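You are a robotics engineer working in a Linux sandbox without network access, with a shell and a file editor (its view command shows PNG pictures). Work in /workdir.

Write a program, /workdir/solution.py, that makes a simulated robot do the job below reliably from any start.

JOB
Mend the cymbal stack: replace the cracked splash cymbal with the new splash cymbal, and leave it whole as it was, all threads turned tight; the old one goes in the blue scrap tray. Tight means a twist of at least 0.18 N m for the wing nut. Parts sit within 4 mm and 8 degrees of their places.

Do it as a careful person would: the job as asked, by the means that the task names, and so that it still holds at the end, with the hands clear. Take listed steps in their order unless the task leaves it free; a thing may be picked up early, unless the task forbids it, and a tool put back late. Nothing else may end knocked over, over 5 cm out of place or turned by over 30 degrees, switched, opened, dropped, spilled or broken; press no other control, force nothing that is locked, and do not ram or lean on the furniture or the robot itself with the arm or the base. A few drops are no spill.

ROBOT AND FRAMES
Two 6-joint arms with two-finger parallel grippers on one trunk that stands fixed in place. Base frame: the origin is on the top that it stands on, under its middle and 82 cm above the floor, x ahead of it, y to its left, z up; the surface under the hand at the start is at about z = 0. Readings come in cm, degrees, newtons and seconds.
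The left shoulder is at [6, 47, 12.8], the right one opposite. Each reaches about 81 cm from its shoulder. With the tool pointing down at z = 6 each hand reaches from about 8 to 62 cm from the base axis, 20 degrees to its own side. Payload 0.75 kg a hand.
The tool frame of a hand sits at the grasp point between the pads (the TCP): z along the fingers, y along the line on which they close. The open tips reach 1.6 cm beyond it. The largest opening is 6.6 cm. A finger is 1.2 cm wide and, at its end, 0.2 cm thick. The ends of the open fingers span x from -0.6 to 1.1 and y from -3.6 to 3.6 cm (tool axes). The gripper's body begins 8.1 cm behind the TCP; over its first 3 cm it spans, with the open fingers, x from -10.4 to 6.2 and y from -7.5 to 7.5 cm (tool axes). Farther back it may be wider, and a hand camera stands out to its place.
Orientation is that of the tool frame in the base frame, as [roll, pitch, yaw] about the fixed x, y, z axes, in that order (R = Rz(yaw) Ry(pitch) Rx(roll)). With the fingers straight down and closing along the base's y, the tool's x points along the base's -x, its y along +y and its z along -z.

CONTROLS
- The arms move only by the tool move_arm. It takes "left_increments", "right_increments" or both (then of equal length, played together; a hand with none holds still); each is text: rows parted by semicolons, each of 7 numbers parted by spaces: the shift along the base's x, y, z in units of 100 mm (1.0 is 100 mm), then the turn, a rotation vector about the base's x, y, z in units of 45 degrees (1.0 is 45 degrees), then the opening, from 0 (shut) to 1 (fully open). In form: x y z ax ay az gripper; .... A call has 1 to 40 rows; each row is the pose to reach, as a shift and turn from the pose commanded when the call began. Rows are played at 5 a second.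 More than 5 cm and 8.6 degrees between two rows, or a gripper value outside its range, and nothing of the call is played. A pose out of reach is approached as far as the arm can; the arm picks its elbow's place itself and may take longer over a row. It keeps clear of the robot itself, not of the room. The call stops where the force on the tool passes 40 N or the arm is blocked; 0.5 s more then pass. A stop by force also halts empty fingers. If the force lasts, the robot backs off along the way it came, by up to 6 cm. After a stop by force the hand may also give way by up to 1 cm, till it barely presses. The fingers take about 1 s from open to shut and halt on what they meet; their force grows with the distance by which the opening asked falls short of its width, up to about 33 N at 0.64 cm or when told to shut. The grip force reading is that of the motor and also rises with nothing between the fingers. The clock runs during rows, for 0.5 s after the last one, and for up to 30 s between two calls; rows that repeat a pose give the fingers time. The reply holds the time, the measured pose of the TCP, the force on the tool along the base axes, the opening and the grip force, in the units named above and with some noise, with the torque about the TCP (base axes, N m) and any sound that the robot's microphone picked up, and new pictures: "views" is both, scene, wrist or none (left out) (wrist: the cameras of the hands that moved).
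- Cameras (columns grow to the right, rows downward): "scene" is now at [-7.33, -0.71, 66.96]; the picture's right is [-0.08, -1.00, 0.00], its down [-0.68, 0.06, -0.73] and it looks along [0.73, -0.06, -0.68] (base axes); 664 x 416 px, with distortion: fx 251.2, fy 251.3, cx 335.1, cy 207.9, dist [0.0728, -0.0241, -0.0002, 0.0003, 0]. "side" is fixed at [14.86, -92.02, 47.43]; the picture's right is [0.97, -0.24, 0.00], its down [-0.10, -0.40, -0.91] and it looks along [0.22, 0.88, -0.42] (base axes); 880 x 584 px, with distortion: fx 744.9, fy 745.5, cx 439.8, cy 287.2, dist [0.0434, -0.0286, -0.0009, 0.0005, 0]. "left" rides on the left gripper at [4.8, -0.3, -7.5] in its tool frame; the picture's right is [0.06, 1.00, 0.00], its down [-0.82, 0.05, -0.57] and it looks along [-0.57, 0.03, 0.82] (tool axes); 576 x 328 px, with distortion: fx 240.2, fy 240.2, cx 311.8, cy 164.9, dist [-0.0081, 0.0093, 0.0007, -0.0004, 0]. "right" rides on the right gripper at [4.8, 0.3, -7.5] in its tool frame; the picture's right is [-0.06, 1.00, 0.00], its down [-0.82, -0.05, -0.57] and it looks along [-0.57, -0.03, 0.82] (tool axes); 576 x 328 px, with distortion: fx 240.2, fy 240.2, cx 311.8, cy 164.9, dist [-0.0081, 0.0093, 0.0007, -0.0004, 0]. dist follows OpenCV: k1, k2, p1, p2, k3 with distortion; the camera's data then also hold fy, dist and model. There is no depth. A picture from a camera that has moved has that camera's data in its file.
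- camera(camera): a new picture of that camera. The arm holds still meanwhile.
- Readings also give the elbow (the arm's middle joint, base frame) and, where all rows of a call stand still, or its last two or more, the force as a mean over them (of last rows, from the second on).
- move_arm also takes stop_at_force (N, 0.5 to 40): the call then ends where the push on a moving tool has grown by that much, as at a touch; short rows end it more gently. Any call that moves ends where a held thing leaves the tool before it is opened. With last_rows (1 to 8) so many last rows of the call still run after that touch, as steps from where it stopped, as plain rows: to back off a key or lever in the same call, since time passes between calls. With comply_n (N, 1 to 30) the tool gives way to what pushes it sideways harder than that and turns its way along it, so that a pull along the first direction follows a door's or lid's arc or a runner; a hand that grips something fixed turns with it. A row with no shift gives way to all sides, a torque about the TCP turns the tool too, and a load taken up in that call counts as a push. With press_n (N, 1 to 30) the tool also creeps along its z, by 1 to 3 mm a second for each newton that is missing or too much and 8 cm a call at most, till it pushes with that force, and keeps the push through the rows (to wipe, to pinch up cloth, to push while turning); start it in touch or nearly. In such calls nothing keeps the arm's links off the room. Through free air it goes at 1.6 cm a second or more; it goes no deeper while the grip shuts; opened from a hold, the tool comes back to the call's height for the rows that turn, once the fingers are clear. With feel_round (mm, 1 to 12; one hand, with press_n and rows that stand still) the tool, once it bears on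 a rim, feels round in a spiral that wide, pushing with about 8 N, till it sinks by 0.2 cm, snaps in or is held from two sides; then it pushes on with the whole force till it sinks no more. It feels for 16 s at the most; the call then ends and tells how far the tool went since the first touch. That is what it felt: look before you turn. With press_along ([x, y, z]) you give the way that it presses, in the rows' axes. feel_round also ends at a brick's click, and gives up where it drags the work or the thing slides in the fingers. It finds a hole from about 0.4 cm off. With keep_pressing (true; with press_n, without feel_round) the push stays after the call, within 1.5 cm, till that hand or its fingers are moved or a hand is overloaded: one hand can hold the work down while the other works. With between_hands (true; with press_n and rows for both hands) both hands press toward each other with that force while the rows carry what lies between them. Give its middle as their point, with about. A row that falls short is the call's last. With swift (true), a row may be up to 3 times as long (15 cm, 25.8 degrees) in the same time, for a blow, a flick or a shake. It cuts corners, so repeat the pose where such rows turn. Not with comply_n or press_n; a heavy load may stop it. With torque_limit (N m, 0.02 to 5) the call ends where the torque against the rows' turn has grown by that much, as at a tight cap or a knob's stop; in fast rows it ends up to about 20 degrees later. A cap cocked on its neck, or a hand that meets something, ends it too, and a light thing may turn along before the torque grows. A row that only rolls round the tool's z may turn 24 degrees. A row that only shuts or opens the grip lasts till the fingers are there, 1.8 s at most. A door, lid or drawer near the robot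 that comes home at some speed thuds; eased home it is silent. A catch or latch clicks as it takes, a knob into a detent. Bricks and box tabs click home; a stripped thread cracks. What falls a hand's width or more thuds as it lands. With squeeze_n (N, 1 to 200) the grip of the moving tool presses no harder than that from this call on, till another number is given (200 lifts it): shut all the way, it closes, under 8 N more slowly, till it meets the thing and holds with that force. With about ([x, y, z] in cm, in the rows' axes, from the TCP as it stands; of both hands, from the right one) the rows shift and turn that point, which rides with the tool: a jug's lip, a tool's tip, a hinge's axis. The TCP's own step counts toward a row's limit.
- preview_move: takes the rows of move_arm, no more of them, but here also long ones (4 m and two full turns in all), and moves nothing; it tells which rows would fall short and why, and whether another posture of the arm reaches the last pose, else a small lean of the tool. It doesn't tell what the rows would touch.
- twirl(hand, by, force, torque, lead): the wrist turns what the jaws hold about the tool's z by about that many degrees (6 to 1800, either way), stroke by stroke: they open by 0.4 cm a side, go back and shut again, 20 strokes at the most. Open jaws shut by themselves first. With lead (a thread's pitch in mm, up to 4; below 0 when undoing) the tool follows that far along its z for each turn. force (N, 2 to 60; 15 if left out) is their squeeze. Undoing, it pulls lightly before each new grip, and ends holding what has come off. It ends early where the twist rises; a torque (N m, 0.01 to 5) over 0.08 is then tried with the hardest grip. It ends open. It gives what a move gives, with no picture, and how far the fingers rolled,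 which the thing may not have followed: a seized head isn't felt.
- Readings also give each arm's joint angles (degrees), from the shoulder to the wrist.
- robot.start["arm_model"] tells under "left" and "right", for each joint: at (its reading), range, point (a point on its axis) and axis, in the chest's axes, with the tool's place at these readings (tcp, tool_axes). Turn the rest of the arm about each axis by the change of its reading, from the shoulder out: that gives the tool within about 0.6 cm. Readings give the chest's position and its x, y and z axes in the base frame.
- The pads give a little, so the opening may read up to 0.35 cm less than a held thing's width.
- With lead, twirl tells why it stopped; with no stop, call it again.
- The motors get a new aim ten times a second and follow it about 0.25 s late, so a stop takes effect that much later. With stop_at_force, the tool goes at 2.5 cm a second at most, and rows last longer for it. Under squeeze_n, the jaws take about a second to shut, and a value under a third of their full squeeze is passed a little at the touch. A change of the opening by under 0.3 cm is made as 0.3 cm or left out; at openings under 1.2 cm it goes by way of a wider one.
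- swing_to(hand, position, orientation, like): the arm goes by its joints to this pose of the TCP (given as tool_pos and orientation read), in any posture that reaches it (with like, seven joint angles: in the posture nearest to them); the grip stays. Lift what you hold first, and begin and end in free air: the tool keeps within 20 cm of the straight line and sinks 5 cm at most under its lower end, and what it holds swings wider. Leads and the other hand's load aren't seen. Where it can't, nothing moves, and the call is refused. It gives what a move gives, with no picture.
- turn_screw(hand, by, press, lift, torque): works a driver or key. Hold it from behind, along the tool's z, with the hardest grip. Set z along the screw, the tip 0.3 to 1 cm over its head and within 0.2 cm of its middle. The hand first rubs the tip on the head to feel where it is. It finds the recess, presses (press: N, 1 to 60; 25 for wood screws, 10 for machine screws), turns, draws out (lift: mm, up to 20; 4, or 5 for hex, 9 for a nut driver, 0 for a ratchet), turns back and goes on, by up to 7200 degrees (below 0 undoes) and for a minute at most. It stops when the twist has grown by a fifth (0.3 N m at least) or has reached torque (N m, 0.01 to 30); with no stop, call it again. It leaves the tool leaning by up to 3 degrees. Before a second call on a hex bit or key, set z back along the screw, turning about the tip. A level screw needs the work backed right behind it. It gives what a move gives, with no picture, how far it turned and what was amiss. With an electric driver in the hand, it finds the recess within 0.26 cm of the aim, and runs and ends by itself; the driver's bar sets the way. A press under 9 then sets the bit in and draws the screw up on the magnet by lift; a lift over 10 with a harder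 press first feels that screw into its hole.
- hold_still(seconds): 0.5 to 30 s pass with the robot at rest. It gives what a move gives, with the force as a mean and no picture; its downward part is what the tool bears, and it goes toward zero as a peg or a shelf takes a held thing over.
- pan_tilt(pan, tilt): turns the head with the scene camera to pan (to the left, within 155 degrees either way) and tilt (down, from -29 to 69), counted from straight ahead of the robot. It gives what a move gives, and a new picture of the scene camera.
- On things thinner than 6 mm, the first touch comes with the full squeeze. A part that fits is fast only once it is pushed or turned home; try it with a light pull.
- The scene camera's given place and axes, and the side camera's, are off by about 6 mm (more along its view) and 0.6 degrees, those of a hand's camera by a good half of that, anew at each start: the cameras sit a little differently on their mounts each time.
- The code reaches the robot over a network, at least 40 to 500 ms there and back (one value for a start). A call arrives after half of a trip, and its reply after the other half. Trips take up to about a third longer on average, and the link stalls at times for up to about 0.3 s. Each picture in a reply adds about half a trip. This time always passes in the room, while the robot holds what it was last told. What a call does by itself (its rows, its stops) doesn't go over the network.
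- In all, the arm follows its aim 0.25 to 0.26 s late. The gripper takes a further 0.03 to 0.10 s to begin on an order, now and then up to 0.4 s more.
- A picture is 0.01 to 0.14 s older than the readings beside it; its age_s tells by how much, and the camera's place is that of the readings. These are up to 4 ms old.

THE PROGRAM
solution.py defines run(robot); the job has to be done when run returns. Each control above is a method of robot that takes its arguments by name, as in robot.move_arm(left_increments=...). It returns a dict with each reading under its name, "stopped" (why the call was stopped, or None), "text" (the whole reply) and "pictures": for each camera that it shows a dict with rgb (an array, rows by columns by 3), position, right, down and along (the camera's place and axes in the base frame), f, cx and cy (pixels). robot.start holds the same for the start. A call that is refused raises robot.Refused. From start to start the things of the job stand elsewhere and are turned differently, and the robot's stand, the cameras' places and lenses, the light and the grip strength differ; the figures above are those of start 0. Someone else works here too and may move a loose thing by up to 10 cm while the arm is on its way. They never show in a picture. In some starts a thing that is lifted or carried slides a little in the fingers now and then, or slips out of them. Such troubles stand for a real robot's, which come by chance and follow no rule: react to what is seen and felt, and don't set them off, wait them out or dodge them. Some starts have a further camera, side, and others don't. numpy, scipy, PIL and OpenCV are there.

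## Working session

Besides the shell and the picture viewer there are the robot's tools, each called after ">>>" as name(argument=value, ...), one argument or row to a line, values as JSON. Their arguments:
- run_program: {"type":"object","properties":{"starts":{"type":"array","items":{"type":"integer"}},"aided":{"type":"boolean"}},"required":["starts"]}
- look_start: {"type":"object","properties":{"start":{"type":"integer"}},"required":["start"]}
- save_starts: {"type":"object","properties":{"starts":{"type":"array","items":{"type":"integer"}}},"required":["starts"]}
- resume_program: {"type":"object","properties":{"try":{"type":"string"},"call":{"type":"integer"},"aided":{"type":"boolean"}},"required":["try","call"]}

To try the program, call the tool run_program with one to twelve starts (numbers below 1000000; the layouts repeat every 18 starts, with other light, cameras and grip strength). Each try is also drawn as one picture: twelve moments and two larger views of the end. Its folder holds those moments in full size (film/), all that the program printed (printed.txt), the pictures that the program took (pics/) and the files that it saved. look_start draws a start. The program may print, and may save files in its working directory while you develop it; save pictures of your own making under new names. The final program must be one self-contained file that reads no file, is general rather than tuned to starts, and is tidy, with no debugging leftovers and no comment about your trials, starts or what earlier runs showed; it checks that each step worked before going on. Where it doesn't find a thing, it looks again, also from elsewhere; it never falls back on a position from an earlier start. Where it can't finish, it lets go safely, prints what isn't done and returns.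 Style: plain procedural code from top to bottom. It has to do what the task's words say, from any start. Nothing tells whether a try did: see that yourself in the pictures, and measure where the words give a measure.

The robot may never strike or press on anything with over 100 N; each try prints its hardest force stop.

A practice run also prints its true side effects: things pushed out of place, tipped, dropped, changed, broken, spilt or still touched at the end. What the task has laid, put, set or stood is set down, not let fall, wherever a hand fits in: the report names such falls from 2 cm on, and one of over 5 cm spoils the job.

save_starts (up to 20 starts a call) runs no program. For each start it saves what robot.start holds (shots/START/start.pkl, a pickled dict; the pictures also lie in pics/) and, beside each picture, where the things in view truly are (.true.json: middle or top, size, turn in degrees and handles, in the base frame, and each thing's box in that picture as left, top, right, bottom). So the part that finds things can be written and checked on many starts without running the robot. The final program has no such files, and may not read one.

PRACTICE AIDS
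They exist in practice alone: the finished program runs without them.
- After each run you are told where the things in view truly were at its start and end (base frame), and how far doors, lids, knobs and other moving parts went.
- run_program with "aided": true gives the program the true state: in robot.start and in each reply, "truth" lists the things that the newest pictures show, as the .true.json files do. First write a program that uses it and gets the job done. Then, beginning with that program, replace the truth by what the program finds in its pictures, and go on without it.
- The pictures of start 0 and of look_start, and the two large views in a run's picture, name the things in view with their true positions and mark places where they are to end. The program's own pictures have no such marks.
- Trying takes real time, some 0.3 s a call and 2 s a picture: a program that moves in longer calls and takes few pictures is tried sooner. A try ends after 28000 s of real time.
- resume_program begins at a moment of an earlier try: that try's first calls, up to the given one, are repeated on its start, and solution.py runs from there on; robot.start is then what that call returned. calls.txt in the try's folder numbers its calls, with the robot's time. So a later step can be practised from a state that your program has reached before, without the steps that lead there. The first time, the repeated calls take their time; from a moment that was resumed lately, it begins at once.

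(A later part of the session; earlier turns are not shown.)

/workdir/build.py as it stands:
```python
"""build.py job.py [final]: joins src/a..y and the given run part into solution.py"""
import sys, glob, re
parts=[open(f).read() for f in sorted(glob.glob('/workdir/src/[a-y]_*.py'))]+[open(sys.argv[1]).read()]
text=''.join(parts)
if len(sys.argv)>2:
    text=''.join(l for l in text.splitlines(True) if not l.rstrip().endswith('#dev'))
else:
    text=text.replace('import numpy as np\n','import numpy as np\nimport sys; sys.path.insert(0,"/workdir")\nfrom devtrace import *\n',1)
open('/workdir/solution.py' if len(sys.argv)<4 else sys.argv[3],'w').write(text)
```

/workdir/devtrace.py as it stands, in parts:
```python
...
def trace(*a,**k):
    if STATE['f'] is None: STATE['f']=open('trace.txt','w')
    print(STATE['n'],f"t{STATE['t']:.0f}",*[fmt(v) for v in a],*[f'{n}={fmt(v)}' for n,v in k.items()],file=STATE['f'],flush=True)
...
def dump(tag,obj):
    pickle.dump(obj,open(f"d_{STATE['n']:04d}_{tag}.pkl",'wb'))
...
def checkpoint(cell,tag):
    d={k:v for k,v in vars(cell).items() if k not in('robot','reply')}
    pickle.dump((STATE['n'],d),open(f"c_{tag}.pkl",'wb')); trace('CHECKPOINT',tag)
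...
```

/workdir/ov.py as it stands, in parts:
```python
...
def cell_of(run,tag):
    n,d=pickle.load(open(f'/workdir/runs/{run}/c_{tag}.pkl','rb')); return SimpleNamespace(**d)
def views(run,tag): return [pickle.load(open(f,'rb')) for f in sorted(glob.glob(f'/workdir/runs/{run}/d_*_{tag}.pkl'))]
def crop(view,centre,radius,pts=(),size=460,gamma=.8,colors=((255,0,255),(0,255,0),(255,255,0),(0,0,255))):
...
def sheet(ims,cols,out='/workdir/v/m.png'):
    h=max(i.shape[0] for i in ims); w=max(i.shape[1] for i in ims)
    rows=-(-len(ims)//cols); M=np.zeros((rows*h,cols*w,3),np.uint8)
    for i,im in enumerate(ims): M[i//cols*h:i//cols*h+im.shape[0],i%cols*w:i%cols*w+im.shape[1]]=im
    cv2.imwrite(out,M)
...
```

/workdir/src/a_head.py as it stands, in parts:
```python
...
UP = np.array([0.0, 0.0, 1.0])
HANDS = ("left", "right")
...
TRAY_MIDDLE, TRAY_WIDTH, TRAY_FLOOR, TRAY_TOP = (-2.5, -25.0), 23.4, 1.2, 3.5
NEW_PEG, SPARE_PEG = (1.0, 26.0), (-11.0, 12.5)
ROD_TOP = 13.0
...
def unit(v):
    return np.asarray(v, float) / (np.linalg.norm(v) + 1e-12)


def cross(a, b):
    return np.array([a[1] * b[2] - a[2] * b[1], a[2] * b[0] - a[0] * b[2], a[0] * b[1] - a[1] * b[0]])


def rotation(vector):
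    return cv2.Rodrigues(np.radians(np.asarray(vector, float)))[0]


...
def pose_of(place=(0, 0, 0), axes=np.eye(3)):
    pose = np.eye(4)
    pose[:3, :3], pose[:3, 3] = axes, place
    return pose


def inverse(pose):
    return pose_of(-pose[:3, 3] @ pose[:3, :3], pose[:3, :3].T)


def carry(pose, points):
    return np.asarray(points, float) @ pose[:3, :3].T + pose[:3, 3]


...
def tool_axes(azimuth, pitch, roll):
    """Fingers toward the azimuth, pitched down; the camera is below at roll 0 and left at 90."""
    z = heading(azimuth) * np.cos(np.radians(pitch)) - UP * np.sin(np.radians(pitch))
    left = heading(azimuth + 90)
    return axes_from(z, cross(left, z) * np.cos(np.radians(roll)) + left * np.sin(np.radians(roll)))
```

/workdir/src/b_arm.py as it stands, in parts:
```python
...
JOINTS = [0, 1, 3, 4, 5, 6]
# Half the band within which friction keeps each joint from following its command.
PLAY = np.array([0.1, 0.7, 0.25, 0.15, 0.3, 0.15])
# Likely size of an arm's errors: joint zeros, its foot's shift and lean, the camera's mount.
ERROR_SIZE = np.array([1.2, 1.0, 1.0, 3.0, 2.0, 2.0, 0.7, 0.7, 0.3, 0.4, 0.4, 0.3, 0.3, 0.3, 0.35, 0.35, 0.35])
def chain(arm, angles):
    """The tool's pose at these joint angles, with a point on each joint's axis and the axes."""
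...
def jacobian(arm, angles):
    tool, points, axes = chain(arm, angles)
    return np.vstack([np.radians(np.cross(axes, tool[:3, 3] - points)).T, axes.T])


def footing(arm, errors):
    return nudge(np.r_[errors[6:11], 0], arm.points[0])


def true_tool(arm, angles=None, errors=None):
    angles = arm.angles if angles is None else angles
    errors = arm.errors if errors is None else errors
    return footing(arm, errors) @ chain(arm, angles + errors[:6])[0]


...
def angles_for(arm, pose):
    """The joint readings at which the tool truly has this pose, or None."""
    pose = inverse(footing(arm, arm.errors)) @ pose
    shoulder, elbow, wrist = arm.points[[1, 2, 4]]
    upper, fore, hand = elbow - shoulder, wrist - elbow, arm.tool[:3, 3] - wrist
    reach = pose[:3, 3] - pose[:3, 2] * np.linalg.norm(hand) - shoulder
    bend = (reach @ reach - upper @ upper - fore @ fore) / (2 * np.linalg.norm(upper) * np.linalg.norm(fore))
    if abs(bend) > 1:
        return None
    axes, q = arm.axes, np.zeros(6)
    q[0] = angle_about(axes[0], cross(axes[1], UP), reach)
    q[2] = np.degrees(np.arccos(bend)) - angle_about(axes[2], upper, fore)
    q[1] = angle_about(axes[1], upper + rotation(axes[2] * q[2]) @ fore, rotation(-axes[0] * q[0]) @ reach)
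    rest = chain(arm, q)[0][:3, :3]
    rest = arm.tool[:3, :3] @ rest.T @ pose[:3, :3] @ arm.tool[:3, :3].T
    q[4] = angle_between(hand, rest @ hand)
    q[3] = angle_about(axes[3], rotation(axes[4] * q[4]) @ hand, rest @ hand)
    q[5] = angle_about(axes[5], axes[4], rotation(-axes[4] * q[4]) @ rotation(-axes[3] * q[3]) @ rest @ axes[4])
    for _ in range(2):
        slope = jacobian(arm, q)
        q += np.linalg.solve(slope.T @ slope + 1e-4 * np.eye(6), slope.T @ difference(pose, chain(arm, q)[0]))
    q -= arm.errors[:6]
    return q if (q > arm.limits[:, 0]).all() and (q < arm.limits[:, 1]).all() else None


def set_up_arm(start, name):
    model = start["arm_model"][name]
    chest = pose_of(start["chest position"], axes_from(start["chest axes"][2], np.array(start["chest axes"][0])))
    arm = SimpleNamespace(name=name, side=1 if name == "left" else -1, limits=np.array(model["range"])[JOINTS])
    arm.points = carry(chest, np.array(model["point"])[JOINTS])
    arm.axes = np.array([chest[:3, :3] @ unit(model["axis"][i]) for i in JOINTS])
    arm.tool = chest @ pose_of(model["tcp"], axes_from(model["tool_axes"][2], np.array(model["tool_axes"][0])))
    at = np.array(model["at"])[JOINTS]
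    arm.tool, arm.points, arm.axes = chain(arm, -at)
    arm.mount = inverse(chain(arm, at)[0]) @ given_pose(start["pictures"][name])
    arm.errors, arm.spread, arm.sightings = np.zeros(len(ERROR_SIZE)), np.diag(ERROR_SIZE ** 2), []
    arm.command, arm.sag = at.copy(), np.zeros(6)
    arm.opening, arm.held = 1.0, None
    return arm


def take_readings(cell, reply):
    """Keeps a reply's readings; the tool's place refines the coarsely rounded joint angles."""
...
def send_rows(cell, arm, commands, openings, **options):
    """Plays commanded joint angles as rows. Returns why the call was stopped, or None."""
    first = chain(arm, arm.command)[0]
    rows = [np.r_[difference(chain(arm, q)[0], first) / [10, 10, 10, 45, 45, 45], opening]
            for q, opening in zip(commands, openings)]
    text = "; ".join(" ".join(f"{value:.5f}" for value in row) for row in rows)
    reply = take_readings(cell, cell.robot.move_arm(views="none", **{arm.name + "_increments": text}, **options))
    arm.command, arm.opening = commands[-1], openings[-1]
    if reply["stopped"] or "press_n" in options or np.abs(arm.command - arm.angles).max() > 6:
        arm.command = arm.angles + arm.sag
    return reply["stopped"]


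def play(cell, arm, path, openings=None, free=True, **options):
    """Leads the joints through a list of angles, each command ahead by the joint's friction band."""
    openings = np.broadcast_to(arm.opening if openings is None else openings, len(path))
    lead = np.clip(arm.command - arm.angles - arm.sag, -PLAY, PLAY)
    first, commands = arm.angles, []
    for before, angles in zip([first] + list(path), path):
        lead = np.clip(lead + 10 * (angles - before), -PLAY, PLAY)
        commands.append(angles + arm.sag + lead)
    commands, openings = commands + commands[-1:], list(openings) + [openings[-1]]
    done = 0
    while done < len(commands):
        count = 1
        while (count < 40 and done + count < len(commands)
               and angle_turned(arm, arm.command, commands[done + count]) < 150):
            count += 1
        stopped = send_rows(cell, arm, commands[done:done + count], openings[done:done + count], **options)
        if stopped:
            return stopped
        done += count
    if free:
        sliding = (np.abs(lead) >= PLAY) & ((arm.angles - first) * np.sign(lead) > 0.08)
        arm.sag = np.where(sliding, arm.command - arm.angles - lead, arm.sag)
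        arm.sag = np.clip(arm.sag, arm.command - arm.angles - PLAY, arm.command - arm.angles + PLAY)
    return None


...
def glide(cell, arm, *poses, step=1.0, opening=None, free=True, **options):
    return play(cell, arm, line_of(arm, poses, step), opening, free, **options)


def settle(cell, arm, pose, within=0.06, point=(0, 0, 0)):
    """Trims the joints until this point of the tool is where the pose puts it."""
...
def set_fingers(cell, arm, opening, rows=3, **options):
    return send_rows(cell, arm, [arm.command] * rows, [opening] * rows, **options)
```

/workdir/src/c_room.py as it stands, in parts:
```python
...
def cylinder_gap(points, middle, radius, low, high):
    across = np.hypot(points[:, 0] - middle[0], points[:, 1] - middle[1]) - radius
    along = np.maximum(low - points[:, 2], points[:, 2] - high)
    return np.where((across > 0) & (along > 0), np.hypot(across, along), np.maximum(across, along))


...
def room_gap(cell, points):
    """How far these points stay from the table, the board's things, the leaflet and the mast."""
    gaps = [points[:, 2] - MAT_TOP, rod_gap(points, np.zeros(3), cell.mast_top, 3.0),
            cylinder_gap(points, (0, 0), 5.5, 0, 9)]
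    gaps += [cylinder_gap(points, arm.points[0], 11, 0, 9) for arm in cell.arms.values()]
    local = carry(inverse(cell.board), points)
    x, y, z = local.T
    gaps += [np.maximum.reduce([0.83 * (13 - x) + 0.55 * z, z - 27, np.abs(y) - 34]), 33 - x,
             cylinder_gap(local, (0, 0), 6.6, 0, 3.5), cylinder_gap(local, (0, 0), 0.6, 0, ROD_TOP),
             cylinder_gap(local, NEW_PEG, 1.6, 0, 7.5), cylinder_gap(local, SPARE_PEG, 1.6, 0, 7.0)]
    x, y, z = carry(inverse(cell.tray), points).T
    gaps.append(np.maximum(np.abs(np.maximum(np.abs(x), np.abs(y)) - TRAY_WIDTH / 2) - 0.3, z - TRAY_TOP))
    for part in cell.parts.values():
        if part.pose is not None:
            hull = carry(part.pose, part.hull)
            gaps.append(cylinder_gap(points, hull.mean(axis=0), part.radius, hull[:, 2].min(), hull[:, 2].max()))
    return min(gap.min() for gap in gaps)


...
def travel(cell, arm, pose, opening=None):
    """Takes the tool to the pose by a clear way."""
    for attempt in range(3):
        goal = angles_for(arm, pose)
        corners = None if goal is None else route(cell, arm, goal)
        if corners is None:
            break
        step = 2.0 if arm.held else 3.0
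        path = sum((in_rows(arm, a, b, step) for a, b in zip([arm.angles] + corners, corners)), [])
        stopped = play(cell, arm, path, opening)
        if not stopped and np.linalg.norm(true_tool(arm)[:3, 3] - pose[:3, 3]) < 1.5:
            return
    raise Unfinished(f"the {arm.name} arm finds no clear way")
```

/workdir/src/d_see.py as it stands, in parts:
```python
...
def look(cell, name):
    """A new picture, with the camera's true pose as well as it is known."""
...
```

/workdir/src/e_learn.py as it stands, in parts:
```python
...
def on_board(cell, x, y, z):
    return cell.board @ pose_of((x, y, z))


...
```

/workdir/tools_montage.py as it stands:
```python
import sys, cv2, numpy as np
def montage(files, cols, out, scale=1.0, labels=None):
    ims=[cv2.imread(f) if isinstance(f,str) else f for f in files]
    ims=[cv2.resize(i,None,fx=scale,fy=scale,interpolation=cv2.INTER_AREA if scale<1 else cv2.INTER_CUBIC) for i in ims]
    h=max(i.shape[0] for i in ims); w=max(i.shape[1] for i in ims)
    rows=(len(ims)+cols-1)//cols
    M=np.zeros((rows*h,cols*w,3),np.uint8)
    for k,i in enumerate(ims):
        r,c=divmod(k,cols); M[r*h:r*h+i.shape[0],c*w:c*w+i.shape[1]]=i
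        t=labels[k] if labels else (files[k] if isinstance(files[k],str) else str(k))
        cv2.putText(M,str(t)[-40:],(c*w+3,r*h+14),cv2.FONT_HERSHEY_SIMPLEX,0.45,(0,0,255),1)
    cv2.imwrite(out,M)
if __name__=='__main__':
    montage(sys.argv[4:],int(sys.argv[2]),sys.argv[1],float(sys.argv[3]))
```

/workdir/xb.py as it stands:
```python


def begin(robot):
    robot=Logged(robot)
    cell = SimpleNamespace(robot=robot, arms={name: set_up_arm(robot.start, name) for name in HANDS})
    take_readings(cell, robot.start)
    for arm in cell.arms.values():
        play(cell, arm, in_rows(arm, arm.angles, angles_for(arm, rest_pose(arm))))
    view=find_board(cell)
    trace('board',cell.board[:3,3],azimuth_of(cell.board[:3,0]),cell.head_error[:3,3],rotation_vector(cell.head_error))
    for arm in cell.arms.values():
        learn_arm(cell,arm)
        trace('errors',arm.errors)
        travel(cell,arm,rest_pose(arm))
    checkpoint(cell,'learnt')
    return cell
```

```bash
cd /workdir && cut -c1-220 runs/010_start*/trace.txt | head -20; cat >> ov.py <<'EOF'
def load(run):
    f=open(f'/workdir/runs/{run}/log.pkl','rb'); L=[]
    while True:
        try: L.append(pickle.load(f))
        except EOFError: return L
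EOF
cat > /tmp/t.py <<'EOF'
import sys; sys.path.insert(0,'/workdir')
from ov import *
from scipy.optimize import least_squares
for run,k in(('010_start4',4),('010_start0',0),('010_start21',3)):
  L=load(run)
  st=pickle.load(open(f'/workdir/shots/{k}/start.pkl','rb'))
  for name in HANDS:
    arm=set_up_arm(st,name); arm.limits=arm.limits+[-50,50]
    P=None; seq=[]
    for n,nm,kw,d in L[1:]:
        if nm=='swing_to' and kw['hand']==name: P=pose_of(kw['position'],tool_axes(0,90,0)); a0=np.array(d[name+'_joint angles'])[JOINTS]
        if P is not None and nm=='move_arm' and name+'_increments' in kw:
            rows=np.array([[float(x) for x in r.split()] for r in kw[name+'_increments'].split(';')])
            Ps=[pose_of(P[:3,3]+10*r[:3],rotation(45*r[3:6])@P[:3,:3]) for r in rows]; P=Ps[-1]
            seq.append((Ps,np.array(d[name+'_joint angles'])[JOINTS]))
    Q=[[angles_for(arm,p) for p in Ps] for Ps,_ in seq]
    Ji=[[np.linalg.inv(jacobian(arm,q)) for q in qs] for qs in Q]
    def feats(q):
        t,pts,ax=chain(arm,q)
        r=lambda v: np.array([cross(v,-UP)@a for a in ax])
        return np.array([r(pts[2]-pts[1])/30.6,r(pts[4]-pts[2])/30,r(t[:3,2]),r(t[:3,0])])
    F=[feats(qs[-1]) for qs in Q]
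    def res(x):
        out=[]; a=a0.copy(); w=np.abs(x[6:12])
        for (Ps,m),qs,js,f in zip(seq,Q,Ji,F):
            sag=np.array([0,x[12]*f[0,1]+x[13]*f[1,1]+x[14]*f[2,1],x[15]*f[1,2]+x[16]*f[2,2],x[17]*f[2,3]+x[19]*f[3,3],x[18]*f[2,4]+x[20]*f[3,4],x[21]*f[3,5]])
            for p,q,j in zip(Ps,qs,js):
                c=q+j@np.r_[x[:3],p[:3,:3]@x[3:6]]+sag
                a=np.clip(a,c-w,c+w)
            out.append(m-a); a=m.copy()
        return np.array(out)
    x0=np.r_[np.zeros(6),PLAY,np.zeros(10)]
    r=least_squares(lambda x:res(x).ravel(),x0,loss='soft_l1',f_scale=.2,max_nfev=15)
    print(name,r.x[:6],r.x[6:12],r.x[12:],res(r.x).std(0))
EOF
python3 /tmp/t.py
```

```text
5 t9 [ 29.06 -27.51 104.35   0.03 103.21  29.  ] [ 29.1  -27.47 104.28   0.   103.47  28.9 ] [23.95, 37.02, 29.02] [179.9, -0.2, 179.9]
81 t344 [ 28.99 -27.61 104.45   0.03 103.21  28.98] [ 29.07 -27.61 104.47   0.07 103.5   28.9 ] [23.89, -37.02, 28.99] [-179.9, -0.3, -179.9]
5 t10 [ 29.02 -27.62 104.48   0.03 103.18  28.98] [ 29.09 -27.5  104.27   0.09 103.58  29.2 ] [23.93, 36.99, 29.07] [179.9, -0.3, -179.8]
79 t348 [ 29.07 -27.6  104.47   0.02 103.17  29.04] [ 29.   -27.6  104.48   0.1  103.29  29.2 ] [23.96, -37.02, 29.0] [179.9, -0.1, 179.8]
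5 t9 [ 29.06 -27.58 104.45   0.02 103.17  29.  ] [ 28.97 -27.46 104.32   0.08 103.58  28.8 ] [23.95, 37.05, 29.02] [179.9, -0.4, 179.9]
76 t324 [ 29.07 -27.66 104.51   0.02 103.19  29.05] [ 28.81 -27.73 104.54   0.21 103.35  28.8 ] [23.93, -37.07, 29.01] [179.9, -0.2, 180.0]
left [ 0.03  0.   -0.03 -0.05  0.03  0.02] [0.12 0.58 0.41 0.17 0.21 0.19] [ 0.96  0.46  0.17  0.44  0.03  0.52  0.3   0.02 -0.02 -0.19] [0.14 0.18 0.14 0.2  0.16 0.21]
right [-0.01 -0.03 -0.03 -0.03 -0.03 -0.02] [0.11 0.61 0.36 0.15 0.17 0.2 ] [ 0.9   0.59  0.17  0.34  0.05  0.4   0.28  0.01 -0.06 -0.14] [0.1  0.2  0.2  0.17 0.18 0.19]
left [-0.    0.   -0.02 -0.01  0.03  0.02] [0.12 0.62 0.51 0.17 0.17 0.15] [ 1.    0.37  0.24  0.57  0.1   0.56  0.08  0.13  0.08 -0.17] [0.12 0.18 0.13 0.18 0.16 0.23]
right [-0.01 -0.05 -0.03  0.05  0.06 -0.02] [0.1  0.52 0.38 0.14 0.13 0.17] [ 0.71  0.62  0.06  0.37  0.14  0.47  0.27 -0.08  0.08 -0.1 ] [0.13 0.19 0.17 0.21 0.17 0.22]
left [0.   0.02 0.01 0.01 0.05 0.01] [0.12 0.62 0.47 0.19 0.15 0.2 ] [ 1.04  0.53  0.18  0.38  0.15  0.46  0.2   0.11  0.05 -0.23] [0.15 0.23 0.19 0.17 0.19 0.24]
right [-0.02 -0.02 -0.04 -0.02  0.02 -0.03] [0.12 0.54 0.42 0.15 0.12 0.23] [ 0.78  0.67 -0.01  0.35  0.04  0.52  0.28  0.01 -0.03 -0.1 ] [0.16 0.24 0.31 0.24 0.22 0.26]
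```

```bash
cd /workdir && python3 - <<'EOF'
p='/workdir/src/b_arm.py'; s=open(p).read()
s=s.replace("PLAY = np.array([0.1, 0.7, 0.25, 0.15, 0.3, 0.15])\n","""PLAY = np.array([0.12, 0.58, 0.42, 0.16, 0.16, 0.18])
# How far each joint gives under the weight of a level upper arm, forearm and hand.
GIVE = np.array([[0, 0.9, 0, 0, 0, 0], [0, 0.55, 0.4, 0, 0, 0], [0, 0.15, 0.08, 0.48, 0.25, 0]])
""")
s=s.replace("def footing(arm, errors):",'''def droop(arm, angles):
    tool, points, axes = chain(arm, angles)
    links = np.array([unit(points[2] - points[1]), unit(points[4] - points[2]), tool[:3, 2]])
    return (GIVE * (np.cross(UP, links) @ axes.T)).sum(axis=0) + arm.sag


def footing(arm, errors):''')
s=s.replace("""    arm.command, arm.sag = at.copy(), np.zeros(6)
""","""    arm.command, arm.sag, arm.in_step = at, np.zeros(6), False
""")
s=s.replace("""        arm.command = arm.angles + arm.sag
    return reply["stopped"]
""","""        arm.command, arm.in_step = arm.angles - droop(arm, arm.angles), False
    return reply["stopped"]


def get_in_step(cell, arm):
    \"\"\"Rows count from the commanded pose, which is unknown after a stop: this sets it anew.\"\"\"
    position, orientation, angles = (cell.reply[f"{arm.name}_{key}"] for key in ("tool_pos", "orientation", "joint angles"))
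    arm.command, arm.sag, arm.in_step = arm.angles, np.zeros(6), True
    take_readings(cell, cell.robot.swing_to(hand=arm.name, position=position, orientation=orientation, like=angles))
""")
old=s[s.index("    lead = np.clip(arm.command - arm.angles - arm.sag"):s.index("    commands, openings = commands + commands[-1:]")]
s=s.replace(old,"""    lead = np.clip(arm.command + droop(arm, arm.angles) - arm.angles, -PLAY, PLAY)
    first, commands = arm.angles, []
    for before, angles in zip([first] + list(path), path):
        lead = np.clip(lead + 10 * (angles - before), -PLAY, PLAY)
        commands.append(angles - droop(arm, angles) + lead)
""")
old=s[s.index("        sliding = (np.abs(lead)"):s.index("    return None\n\n\ndef angle_turned")]
s=s.replace(old,"""        ahead = arm.command + droop(arm, arm.angles) - arm.angles
        sliding = (np.abs(lead) >= PLAY) & ((arm.angles - first) * np.sign(lead) > 0.08)
        arm.sag = arm.sag + np.where(sliding, 0.5 * (lead - ahead), np.clip(ahead, -PLAY, PLAY) - ahead)
""")
open(p,'w').write(s)
p='/workdir/src/c_room.py'; s=open(p).read()
s=s.replace("""    for attempt in range(3):
        goal = angles_for(arm, pose)
""","""    for attempt in range(3):
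        if not arm.in_step:
            get_in_step(cell, arm)
        goal = angles_for(arm, pose)
""")
s=s.replace("cylinder_gap(local, SPARE_PEG, 1.6, 0, 7.0)","cylinder_gap(local, SPARE_PEG, 1.6, 0, 6.5)")
open(p,'w').write(s)
p='/workdir/src/a_head.py'; s=open(p).read()
s=s.replace("(-11.0, 12.5)","(-12.5, 13.0)"); open(p,'w').write(s)
p='/workdir/xb.py'; s=open(p).read()
s=s.replace("        play(cell, arm, in_rows","        get_in_step(cell, arm)\n        play(cell, arm, in_rows"); open(p,'w').write(s)
EOF
cat xb.py > x3.py; cat >> x3.py <<'EOF'


def upright_tool(cell, height, yaw):
    return pose_of(on_board(cell, 0, 0, height)[:3, 3], tool_axes(yaw, 90, 0))

def run(robot):
    cell=begin(robot)
    arm=cell.arms['right']
    def rep(tag):
        r=cell.reply; trace(tag,'pos',carry(inverse(cell.board),true_tool(arm)[:3,3]),'z',true_tool(arm)[:2,2]*57,'q6',arm.angles[5],'w',arm.width,r['right_gripper_force'],'F',arm.force,'T',np.array(r['right_ft_torque']))
    h=13.1
    travel(cell,arm,upright_tool(cell,17,0))
    glide(cell,arm,upright_tool(cell,h,0),step=.5); rep('down')
    for k in range(12):
        trace(settle(cell,arm,upright_tool(cell,h,0),.1))
        v=look(cell,'right'); dump('nut',v)
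        set_fingers(cell,arm,0.0,rows=5,squeeze_n=20); rep('shut')
        glide(cell,arm,upright_tool(cell,h+.03,90),upright_tool(cell,h+.06,180),free=False); rep('turn')
        checkpoint(cell,f'stroke{k}')
        glide(cell,arm,upright_tool(cell,h+.5,180),free=False,step=.2); rep('pull')
        v=look(cell,'right'); dump('pull',v)
        if true_tool(arm)[2,3]>h+.4: break
        h+=.06
        glide(cell,arm,upright_tool(cell,h,180),free=False); rep('slack')
        set_fingers(cell,arm,1.0,rows=3); rep('open')
        glide(cell,arm,upright_tool(cell,h,90),upright_tool(cell,h,0)); rep('back')
EOF
python3 build.py x3.py
```

```text
(no output)
```

>>> run_program(
  starts=[4],
)

```text
start 4: the program ran to its end; ended at 527 s after 221 calls; force stops 0; side effects: none; picture: runs/011_start4/film.png
truly, at the start (base frame, cm): new splash cymbal middle [29.3, 26.0, 5.4], turned -90.0 degrees; bell cymbal middle [28.3, 0.0, 10.0], turned -90.0 degrees; wing nut middle [28.3, 0.0, 12.4], turned -90.0 degrees; cracked splash cymbal middle [28.3, 0.0, 7.2], turned -90.0 degrees; scrap top [25.8, -25.0, 1.2], turned -90.0 degrees; cymbal stand middle [28.3, 0.0, 6.9], turned -90.0 degrees; cymbal leaflet middle [52.8, 3.2, 13.3], turned -92.0 degrees; cymbal board middle [25.8, -0.5, 3.8], turned -90.0 degrees; blue scrap tray middle [25.8, -25.0, 2.2], turned -90.0 degrees
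truly, at the end (base frame, cm): new splash cymbal middle [29.3, 26.0, 5.4], turned -90.0 degrees; bell cymbal middle [28.3, 0.0, 10.0], turned -89.0 degrees; wing nut middle [28.3, 0.0, 13.1], turned -89.0 degrees; cracked splash cymbal middle [28.3, 0.0, 7.2], turned -90.0 degrees; scrap top [25.8, -25.0, 1.2], turned -90.0 degrees; cymbal stand middle [28.3, 0.0, 6.9], turned -90.0 degrees; cymbal board middle [25.8, -0.5, 3.8], turned -90.0 degrees; cymbal leaflet middle [52.8, 3.2, 13.3], turned -92.0 degrees; blue scrap tray middle [25.8, -25.0, 2.2], turned -90.0 degrees
```

```bash
cd /workdir && grep -v learn runs/011_start4/trace.txt | cut -c1-200; cat > /tmp/t.py <<'EOF'
import sys; sys.path.insert(0,'/workdir')
from ov import *
c=cell_of('011_start4','learnt'); B=c.board
vs=views('011_start4','nut'); ps=views('011_start4','pull')
sheet([crop(v,carry(B,(0,0,12.5)),4,[],size=300) for v in vs[::2]+ps[1::2]],6)
EOF
python3 /tmp/t.py
```

```text
6 t9 board [28.95  0.22  0.  ] 0.14 [-1.45 -0.34  0.46] [-0.3   1.27  0.  ]
33 t85 errors [-0.14  0.07  0.12  0.04 -0.61 -1.94  0.38  0.23 -0.06 -0.1  -0.14  0.29 -0.04 -0.12 -0.19 -0.25  0.06]
57 t141 errors [ 1.42  0.64 -0.67 -4.35 -0.3   2.09  0.24  0.48 -0.11 -0.39 -0.36 -0.01 -0.22  0.27  0.02 -0.35  0.09]
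60 t153 down pos [ 0.02 -0.21 12.75] z [-0.35 -0.47] q6 61.90 w 6.60 0.10 F [3.2 5.8 2.4] T [-0.18  0.08 -0.01]
65 t158 0.07
67 t160 shut pos [ 0.07 -0.03 13.12] z [ 0.17 -0.05] q6 61.70 w 5.11 18.40 F [-3.1 -4.4 -6.7] T [ 0.31 -0.08 -0.04]
69 t171 turn pos [-0.16 -0.01 13.2 ] z [-0.1  -0.22] q6 -118.00 w 5.11 17.30 F [-1.7 -2.2 -0.8] T [ 0.28  0.05 -0.06]
69 t171 CHECKPOINT stroke0
70 t172 pull pos [-0.15 -0.03 13.25] z [-0.13 -0.28] q6 -118.20 w 5.11 18.20 F [ -3.9  -5.8 -11.2] T [ 0.32  0.04 -0.06]
72 t173 slack pos [-0.16 -0.01 13.24] z [ 0.17 -0.12] q6 -118.20 w 5.11 17.80 F [ 5.9 13.1  5.1] T [-0.52  0.19  0.01]
73 t175 open pos [-0.01 -0.07 13.13] z [0.23 0.  ] q6 -118.20 w 6.60 0.00 F [ 7.3 11.3  1.8] T [-0.25  0.15  0.02]
75 t185 back pos [ 0.1   0.2  13.43] z [0.23 0.52] q6 61.80 w 6.60 0.10 F [2.7 4.5 2.1] T [-0.16  0.1  -0.01]
82 t192 0.07
84 t195 shut pos [-0.04 -0.03 13.21] z [-0.09 -0.18] q6 61.80 w 5.11 17.50 F [1.1 2.9 2.2] T [-0.23  0.   -0.01]
86 t205 turn pos [-0.03 -0.04 13.27] z [0.25 0.27] q6 -118.30 w 5.11 16.90 F [ 0.3  2.4 -4. ] T [-0.09 -0.06 -0.06]
86 t205 CHECKPOINT stroke1
87 t207 pull pos [-0.05 -0.02 13.3 ] z [-0.08 -0.38] q6 -118.30 w 5.11 17.30 F [ -7.  -13.   -9.1] T [ 0.44 -0.1  -0.05]
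89 t208 slack pos [-0.05 -0.03 13.28] z [0.19 0.18] q6 -118.30 w 5.11 17.30 F [ 6.6 12.8  4.8] T [-0.56  0.07  0.02]
90 t209 open pos [-0.09  0.02 13.25] z [0.07 0.36] q6 -118.30 w 6.60 0.00 F [ 2.6  4.3 -1. ] T [0.13 0.   0.02]
92 t220 back pos [ 0.08  0.25 13.28] z [0.22 0.72] q6 61.60 w 6.60 0.10 F [3.  2.5 2.6] T [-0.2   0.09  0.04]
94 t222 0.06
96 t224 shut pos [ 0.09 -0.01 13.26] z [0.03 0.12] q6 62.10 w 5.11 17.60 F [ 2.3  3.  -0.5] T [-0.1   0.16  0.01]
98 t235 turn pos [-0.16  0.02 13.32] z [-0.01 -0.28] q6 -117.80 w 5.11 17.30 F [4.8 7.5 5.7] T [-0.36  0.26 -0.04]
98 t235 CHECKPOINT stroke2
99 t236 pull pos [-0.17 -0.01 13.42] z [-0.17 -0.35] q6 -118.30 w 5.11 18.10 F [ -5.7  -8.6 -17.2] T [ 0.2  -0.07 -0.03]
101 t237 slack pos [-0.18 -0.01 13.42] z [-0.09 -0.17] q6 -118.40 w 5.11 17.50 F [ 6.8 12.7  4.4] T [-0.51  0.12  0.08]
102 t239 open pos [-0.01 -0.06 13.23] z [-0.03 -0.05] q6 -118.40 w 6.60 0.00 F [ 6.5 11.7  2.6] T [-0.23  0.13  0.  ]
104 t249 back pos [-0.09  0.2  13.4 ] z [-0.04  0.43] q6 61.70 w 6.60 0.00 F [0.8 2.8 1.3] T [-0.17  0.09  0.03]
105 t250 0.08
107 t253 shut pos [-0.06 -0.   13.2 ] z [ 0.19 -0.26] q6 61.90 w 5.11 17.90 F [-0.5 -0.4  0.8] T [ 0.18 -0.04 -0.01]
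109 t264 turn pos [-0.   -0.03 13.3 ] z [0.05 0.12] q6 -118.10 w 5.11 17.70 F [ -3.   -4.6 -11. ] T [ 0.15  0.03 -0.02]
109 t264 CHECKPOINT stroke3
110 t265 pull pos [-0.   -0.01 13.32] z [ 0.06 -0.33] q6 -118.10 w 5.11 17.40 F [ -5.8 -11.5 -10.7] T [ 0.39  0.02 -0.05]
112 t266 slack pos [ 0.   -0.02 13.32] z [ 0.11 -0.23] q6 -118.20 w 5.11 17.60 F [ 8.1 14.8  3.5] T [-0.36  0.15  0.03]
113 t267 open pos [-0.09 -0.02 13.22] z [-0.19 -0.18] q6 -118.60 w 6.60 0.10 F [ 7.6 12.4  1.4] T [-0.2   0.17  0.02]
115 t278 back pos [ 0.13  0.09 13.76] z [0.25 0.56] q6 61.50 w 6.60 0.00 F [ 1.9  4.3 -0.3] T [-0.11  0.01  0.05]
117 t280 0.05
119 t282 shut pos [-0.08 -0.02 13.08] z [-0.31  0.08] q6 61.70 w 5.11 17.20 F [ -6.5 -10.4  -0.7] T [ 0.56 -0.09 -0.03]
121 t293 turn pos [-0.02 -0.01 13.13] z [-0.31 -0.4 ] q6 -118.20 w 5.11 17.40 F [ -5.3 -10.9  -6.5] T [ 0.17 -0.17 -0.08]
121 t293 CHECKPOINT stroke4
122 t295 pull pos [-0.01 -0.02 13.18] z [-0.23 -0.45] q6 -118.30 w 5.11 17.80 F [ -0.5   0.2 -11.5] T [ 0.18  0.09 -0.05]
124 t296 slack pos [-0.01 -0.03 13.17] z [-0.21 -0.4 ] q6 -118.30 w 5.11 17.50 F [ 7.3 14.1  4.1] T [-0.51  0.14  0.06]
125 t297 open pos [-0.03 -0.05 13.07] z [-0.23 -0.44] q6 -118.30 w 6.60 0.10 F [ 6.7 12.5  2. ] T [-0.2   0.13 -0.01]
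127 t308 back pos [ 0.06  0.19 13.59] z [-0.07  0.59] q6 61.40 w 6.60 0.00 F [ 0.7  1.2 -2.2] T [ 0.22 -0.2   0.02]
135 t316 0.39
137 t319 shut pos [-0.   -0.02 13.03] z [-0.08  0.09] q6 61.70 w 5.11 17.30 F [-0.8 -1.9 -0.7] T [ 0.15 -0.15 -0.06]
139 t329 turn pos [-0.05 -0.   13.13] z [-0.21 -0.65] q6 -118.00 w 5.11 17.90 F [-4.8 -9.  -5.1] T [ 0.24 -0.16 -0.11]
139 t329 CHECKPOINT stroke5
140 t331 pull pos [-0.06 -0.02 13.3 ] z [-0.6  -0.55] q6 -118.40 w 5.11 17.80 F [ -2.9  -7.5 -15.5] T [ 0.25 -0.07 -0.04]
142 t332 slack pos [-0.07 -0.02 13.29] z [-0.29 -0.39] q6 -118.30 w 5.11 17.40 F [ 6.8 13.6  2.2] T [-0.26  0.21  0.04]
143 t334 open pos [-0.07 -0.03 13.21] z [-0.27 -0.36] q6 -118.30 w 6.60 0.20 F [ 7.1 12.9  2.1] T [-0.21  0.12  0.03]
145 t344 back pos [-0.09  0.2  13.68] z [-0.11  0.48] q6 61.50 w 6.60 0.10 F [ 1.6  3.9 -1.7] T [ 0.04 -0.12 -0.02]
146 t345 0.04
148 t348 shut pos [ 0.   -0.04 13.43] z [ 0.24 -0.14] q6 62.00 w 5.11 18.00 F [ 5.4 11.9  2.1] T [-0.39  0.21  0.06]
150 t358 turn pos [-0.05 -0.   13.5 ] z [-0.11 -0.24] q6 -118.10 w 5.11 17.60 F [ -7.9 -12.8  -2. ] T [ 0.28 -0.12 -0.06]
150 t358 CHECKPOINT stroke6
151 t360 pull pos [-0.06 -0.03 13.63] z [-0.19 -0.4 ] q6 -118.20 w 5.11 17.50 F [-1.9 -1.8 -7.3] T [ 0.16  0.08 -0.02]
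153 t361 slack pos [-0.06 -0.03 13.62] z [-0.09 -0.2 ] q6 -118.20 w 5.11 17.80 F [ 5.  10.1  2.6] T [-0.48  0.15  0.01]
154 t362 open pos [-0.05  0.01 13.45] z [-0.02 -0.04] q6 -118.20 w 6.60 0.10 F [ 6.3 12.4  2.9] T [-0.21  0.1   0.03]
156 t373 back pos [ 0.14  0.13 13.98] z [0.2  0.67] q6 61.60 w 6.60 0.00 F [ 1.   3.  -1.3] T [ 0.07 -0.1  -0.02]
158 t375 0.04
160 t377 shut pos [-0.04 -0.02 13.25] z [-0.24 -0.21] q6 61.70 w 5.11 17.50 F [3.6 5.3 8.8] T [-0.31  0.14  0.05]
162 t388 turn pos [-0.01 -0.01 13.33] z [-0.18 -0.34] q6 -117.90 w 5.11 18.10 F [ 3.1  5.9 -3. ] T [-0.27  0.12 -0.05]
162 t388 CHECKPOINT stroke7
163 t390 pull pos [-0.03 -0.02 13.53] z [-0.3  -0.37] q6 -118.20 w 5.11 18.10 F [ -2.9  -3.4 -13. ] T [ 0.17 -0.12 -0.07]
165 t391 slack pos [-0.03 -0.01 13.52] z [-0.25 -0.27] q6 -118.20 w 5.11 17.40 F [ 7.1 11.1  5.6] T [-0.46  0.19  0.02]
166 t392 open pos [-0.05 -0.02 13.3 ] z [-0.24 -0.22] q6 -118.20 w 6.60 0.00 F [ 7.1 11.3  2.7] T [-0.21  0.13  0.03]
168 t403 back pos [ 0.08  0.13 13.95] z [0.01 0.53] q6 61.80 w 6.60 0.10 F [-2.7 -5.4 -4.3] T [ 0.2  -0.18 -0.01]
170 t405 0.03
172 t407 shut pos [-0.02 -0.01 13.39] z [-0.15 -0.23] q6 61.80 w 5.11 17.30 F [1.4 1.3 2.9] T [-0.15  0.05  0.09]
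174 t418 turn pos [-0.04  0.02 13.46] z [-0.07 -0.16] q6 -117.80 w 5.11 17.20 F [-5.1 -7.7 -8.4] T [ 0.42 -0.04 -0.08]
174 t418 CHECKPOINT stroke8
175 t420 pull pos [-0.04 -0.01 13.7 ] z [-0.16 -0.36] q6 -118.30 w 5.11 17.90 F [ -6.2 -11.  -16.8] T [ 0.3  -0.1  -0.08]
177 t421 slack pos [-0.04 -0.02 13.67] z [0.13 0.24] q6 -118.30 w 5.11 17.10 F [ 7.5 11.8  6.4] T [-0.47  0.13  0.05]
178 t422 open pos [-0.1  -0.09 13.73] z [0.02 0.03] q6 -118.30 w 6.60 0.10 F [-4.7 -7.  -4. ] T [ 0.22 -0.06  0.01]
180 t433 back pos [ 0.04  0.22 13.19] z [-0.25  0.17] q6 61.90 w 6.60 0.00 F [1.7 2.1 0.7] T [-0.03  0.03  0.04]
184 t437 0.07
186 t439 shut pos [-0.06 -0.03 13.49] z [-0.5  -0.06] q6 61.70 w 5.11 17.60 F [ 4.1  9.9 -0.3] T [-0.32  0.09  0.  ]
188 t450 turn pos [ 0.03 -0.03 13.56] z [0.14 0.09] q6 -118.20 w 5.11 17.10 F [ 0.6  2.5 -3. ] T [ 0.11 -0.06 -0.08]
188 t450 CHECKPOINT stroke9
189 t451 pull pos [ 0.03 -0.02 13.58] z [-0.05 -0.31] q6 -118.30 w 5.11 17.50 F [ -6.2 -11.5  -7.2] T [ 0.31 -0.19 -0.03]
191 t453 slack pos [ 0.03 -0.02 13.58] z [-0.05 -0.3 ] q6 -118.30 w 5.11 17.40 F [ 6.9 13.5  1.5] T [-0.21  0.15  0.02]
192 t454 open pos [ 0.03 -0.02 13.57] z [-0.05 -0.29] q6 -118.30 w 6.60 0.00 F [ 7.3 12.9  2.7] T [-0.09  0.08 -0.02]
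194 t465 back pos [-0.07 -0.12 13.42] z [-0.2  -0.14] q6 61.50 w 6.60 0.00 F [ 8.  14.1  2.5] T [-0.27  0.13  0.07]
201 t472 0.09
203 t474 shut pos [-0.01 -0.01 13.66] z [0.2 0. ] q6 62.00 w 5.11 17.40 F [-1.8 -2.8  0.2] T [ 0.09 -0.01 -0.01]
205 t485 turn pos [-0.04  0.01 13.72] z [-0.28 -0.32] q6 -118.20 w 5.11 17.40 F [-2.8 -4.7 -0.2] T [ 0.   -0.05 -0.03]
205 t485 CHECKPOINT stroke10
206 t486 pull pos [-0.03 -0.01 13.74] z [-0.28 -0.32] q6 -118.20 w 5.11 18.10 F [-2.1 -2.4 -9.4] T [ 0.3  -0.04 -0.02]
208 t487 slack pos [-0.05 -0.   13.74] z [ 0.09 -0.3 ] q6 -118.10 w 5.11 17.50 F [ 6.6 13.4  3.9] T [-0.32  0.28  0.03]
209 t489 open pos [-0.03  0.02 13.75] z [ 0.14 -0.22] q6 -118.10 w 6.60 0.10 F [ 5.7 11.3  1.1] T [-0.19  0.1   0.  ]
211 t499 back pos [ 0.04 -0.04 13.81] z [-0.14  0.19] q6 61.50 w 6.60 0.10 F [4.8 8.8 1.5] T [-0.1  -0.07 -0.02]
211 t499 0.08
213 t502 shut pos [ 0.05 -0.03 13.83] z [0.07 0.13] q6 62.00 w 5.11 17.60 F [ 0.5 -0.2 -0.6] T [0.02 0.05 0.04]
215 t512 turn pos [-0.12  0.02 13.87] z [-0.09 -0.41] q6 -117.70 w 5.11 17.30 F [-4.3 -8.6  0.4] T [ 0.32 -0.16 -0.08]
215 t512 CHECKPOINT stroke11
216 t514 pull pos [-0.09  0.02 13.92] z [-0.21 -0.4 ] q6 -117.80 w 5.11 17.70 F [ -4.9  -8.3 -14.4] T [ 0.25 -0.14 -0.05]
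218 t515 slack pos [-0.1   0.01 13.91] z [ 0.1  -0.23] q6 -118.00 w 5.11 17.70 F [3.7 9.6 1.2] T [-0.24  0.26 -0.03]
219 t516 open pos [-0.07  0.05 13.88] z [ 0.2  -0.05] q6 -118.00 w 6.60 0.10 F [ 6.4 11.3  2.3] T [-0.21  0.13 -0.01]
221 t527 back pos [-0.05  0.01 13.96] z [0.02 0.13] q6 61.80 w 6.60 0.10 F [5.  9.6 2. ] T [-0.13 -0.02  0.05]
```

View /workdir/v/m.png

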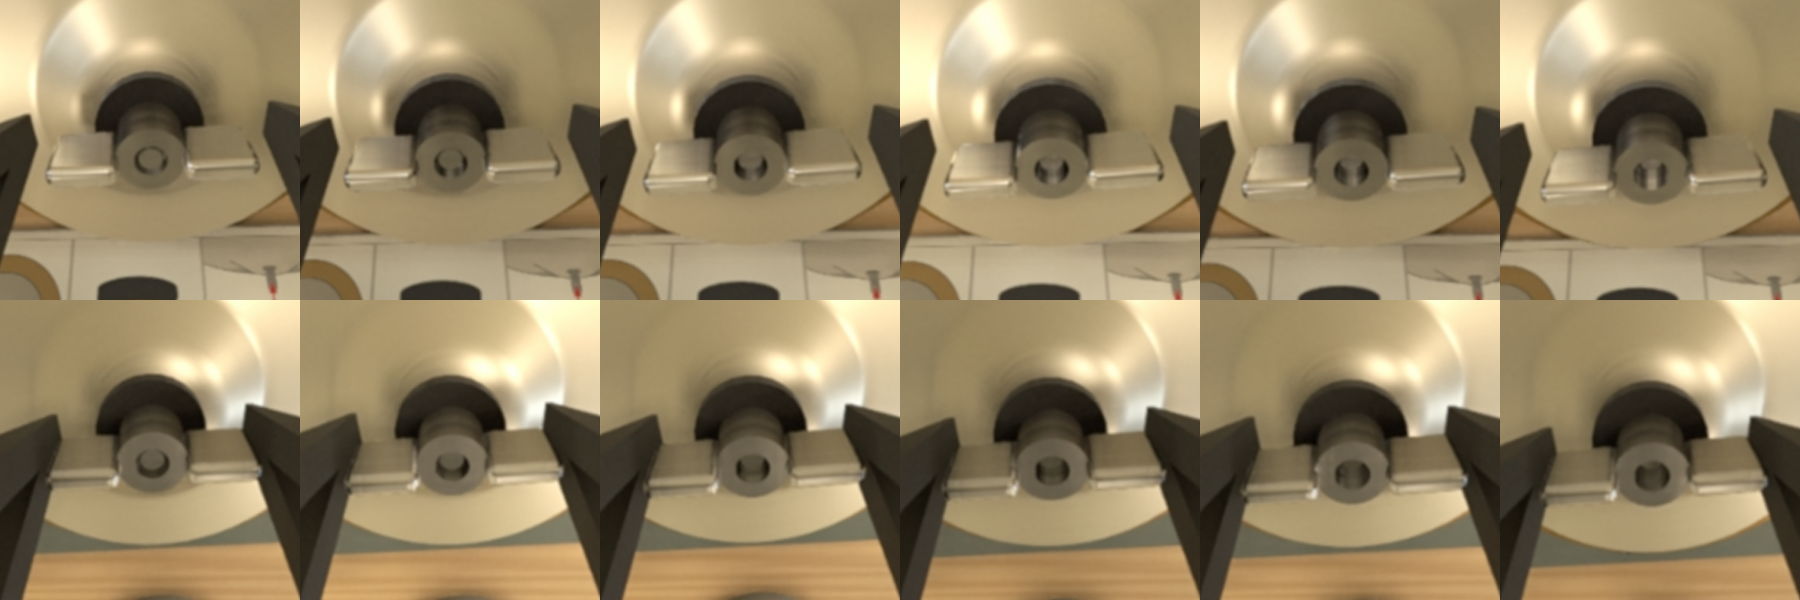

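```bash
cd /workdir && cat > /tmp/t.py <<'EOF'
import sys; sys.path.insert(0,'/workdir')
from ov import *
L=load('011_start4'); c=cell_of('011_start4','learnt'); arm=c.arms['right']; name='right'
arm.errors*=0; arm.sag*=0
P=chain(arm,arm.command)[0]; prev=None
for n,nm,kw,d in L[1:]:
    if n>58 and nm=='move_arm' and name+'_increments' in kw:
        rows=np.array([[float(x) for x in r.split()] for r in kw[name+'_increments'].split(';')])
        r=rows[-1]; P=pose_of(P[:3,3]+10*r[:3],rotation(45*r[3:6])@P[:3,:3])
        q=angles_for(arm,P); take_readings(c,d); a=arm.angles
        if prev is not None and (60<=n<=66 or 75<=n<=83 or 126<=n<=136 or 194<=n<=202): print(n,len(rows),'dcmd',(q-prev[0])[:5],'dact',(a-prev[1])[:5],'ahead',(q+droop(arm,q)-a)[:5])
        prev=q,a
EOF
python3 /tmp/t.py
```

```text
60 10 dcmd [-0.27 -0.59  9.1   0.45 -7.74] dact [-0.27 -0.18  8.88  0.38 -7.74] ahead [-0.05  0.32  0.08  0.06 -0.07]
61 2 dcmd [ 0.32 -0.93 -1.05 -0.35 -0.04] dact [-0.02 -0.02 -0.91 -0.07 -0.2 ] ahead [ 0.3  -0.61 -0.06 -0.22  0.1 ]
62 2 dcmd [ 0.18 -0.05  0.97 -0.04  0.5 ] dact [ 0.36 -0.05  0.75 -0.22  0.42] ahead [ 0.12 -0.61  0.17 -0.05  0.18]
63 2 dcmd [-0.32 -0.05 -0.96  0.42 -0.46] dact [-0.1  -0.03 -0.76  0.4  -0.04] ahead [-0.11 -0.62 -0.03 -0.04 -0.24]
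64 2 dcmd [-0.05  0.11  1.   -0.44 -0.13] dact [-0.09  0.02  1.07 -0.1  -0.55] ahead [-0.06 -0.53 -0.1  -0.37  0.17]
65 2 dcmd [ 0.11 -0.21 -0.99 -0.04  0.32] dact [-0.01 -0.05 -0.55 -0.2   0.38] ahead [ 0.06 -0.69 -0.53 -0.21  0.12]
75 9 dcmd [-0.   -0.05  0.09  0.02 -0.24] dact [ 0.02  0.01  0.   -0.09 -0.2 ] ahead [-0.05  0.39  0.1   0.04 -0.06]
76 2 dcmd [ 0.15  0.11  0.65 -0.35  0.4 ] dact [ 0.01 -0.    0.68 -0.3  -0.02] ahead [ 0.1   0.49  0.08 -0.01  0.36]
77 2 dcmd [ 0.09 -0.1  -0.87  0.46  0.09] dact [ 0.08 -0.01 -0.39  0.09  0.31] ahead [ 0.11  0.4  -0.4   0.35  0.14]
78 2 dcmd [-0.27  0.04  0.96  0.08 -0.42] dact [-0.03  0.01  0.41  0.39 -0.2 ] ahead [-0.14  0.43  0.15  0.05 -0.08]
79 2 dcmd [-0.04 -0.08 -0.93 -0.41 -0.  ] dact [-0.16  0.04 -0.83 -0.08  0.2 ] ahead [-0.02  0.31  0.05 -0.27 -0.28]
80 2 dcmd [ 0.3   0.07  1.08 -0.07 -0.1 ] dact [ 0.02 -0.01  1.05 -0.19 -0.45] ahead [ 0.26  0.39  0.08 -0.15  0.07]
81 2 dcmd [ 0.1  -0.25 -0.99  0.37  0.4 ] dact [ 0.18 -0.01 -0.63  0.09  0.53] ahead [ 0.18  0.15 -0.28  0.12 -0.06]
82 2 dcmd [-0.28 -0.03  0.93 -0.22 -0.42] dact [-0.06  0.02  0.07 -0.02  0.02] ahead [-0.05  0.1   0.58 -0.07 -0.5 ]
126 38 dcmd [-0.07  0.06 -0.87  0.38  0.21] dact [-0.1  -0.18 -0.62  0.2  -0.02] ahead [ 0.04 -0.49 -0.06  0.14  0.01]
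127 9 dcmd [-0.03 -0.04  0.09  0.02 -0.16] dact [-0.01 -0.05  0.02  0.2  -0.11] ahead [ 0.01 -0.48  0.01 -0.04 -0.04]
128 2 dcmd [ 0.09  0.02  0.64 -0.48  0.47] dact [ 0.02 -0.05  0.41 -0.59  0.24] ahead [ 0.07 -0.41  0.24  0.07  0.19]
129 2 dcmd [ 0.08  0.04  0.08  0.44 -0.43] dact [-0.01  0.02  0.2   0.3  -0.11] ahead [ 0.16 -0.39  0.12  0.21 -0.13]
130 2 dcmd [ 0.08 -0.07 -0.94 -0.29  0.  ] dact [ 0.06 -0.08 -0.41 -0.01 -0.02] ahead [ 0.17 -0.38 -0.41 -0.06 -0.11]
131 2 dcmd [ 0.02  0.18  1.05 -0.05 -0.08] dact [ 0.06 -0.01  0.11 -0.11 -0.08] ahead [ 0.13 -0.19  0.52  0.   -0.11]
132 2 dcmd [-0.24  0.15  0.14  0.36 -0.03] dact [-0.05  0.01 -0.    0.32  0.09] ahead [-0.07 -0.06  0.66  0.04 -0.23]
133 2 dcmd [-0.    0.14  0.21 -0.43 -0.09] dact [-0.03 -0.    0.82 -0.51 -0.28] ahead [-0.04  0.09  0.06  0.13 -0.04]
134 2 dcmd [ 0.25 -0.04 -1.08  0.46  0.37] dact [ 0.09 -0.02 -0.76  0.5   0.26] ahead [ 0.12  0.07 -0.26  0.08  0.08]
135 2 dcmd [-0.28  0.18  0.92 -0.43 -0.35] dact [-0.15  0.04  0.83 -0.28 -0.39] ahead [-0.01  0.22 -0.18 -0.06  0.11]
194 9 dcmd [-0.03 -0.04  0.07  0.02 -0.02] dact [-0.03 -0.15  0.51 -0.11 -0.41] ahead [ 0.06 -0.64 -0.29  0.02  0.19]
195 2 dcmd [ 0.09  0.4  -1.04 -0.36  0.32] dact [ 0.02 -0.01 -0.9  -0.29  0.4 ] ahead [ 0.14 -0.23 -0.42 -0.04  0.11]
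196 2 dcmd [ 0.02  0.39  1.02  0.38 -0.42] dact [ 0.08 -0.    0.8   0.09 -0.5 ] ahead [ 0.08  0.17 -0.2   0.24  0.19]
197 2 dcmd [-0.24  0.16 -1.03  0.05  0.43] dact [-0.05 -0.01 -0.63  0.32  0.48] ahead [-0.1   0.34 -0.6  -0.03  0.14]
198 2 dcmd [-0.01  0.14  0.92 -0.43 -0.4 ] dact [-0.03 -0.01  0.14 -0.51 -0.26] ahead [-0.09  0.49  0.18  0.06 -0.  ]
199 2 dcmd [0.25 0.03 0.06 0.44 0.33] dact [ 0.01  0.03  0.5   0.5  -0.02] ahead [ 0.15  0.49 -0.26 -0.01  0.34]
200 2 dcmd [ 0.01  0.01 -1.09 -0.4   0.08] dact [ 0.02  0.   -1.01 -0.19  0.39] ahead [ 0.14  0.5  -0.33 -0.22  0.03]
201 2 dcmd [-0.17  0.16  0.87 -0.03 -0.21] dact [ 0.01  0.01  0.7  -0.1  -0.31] ahead [-0.04  0.65 -0.16 -0.15  0.13]
```

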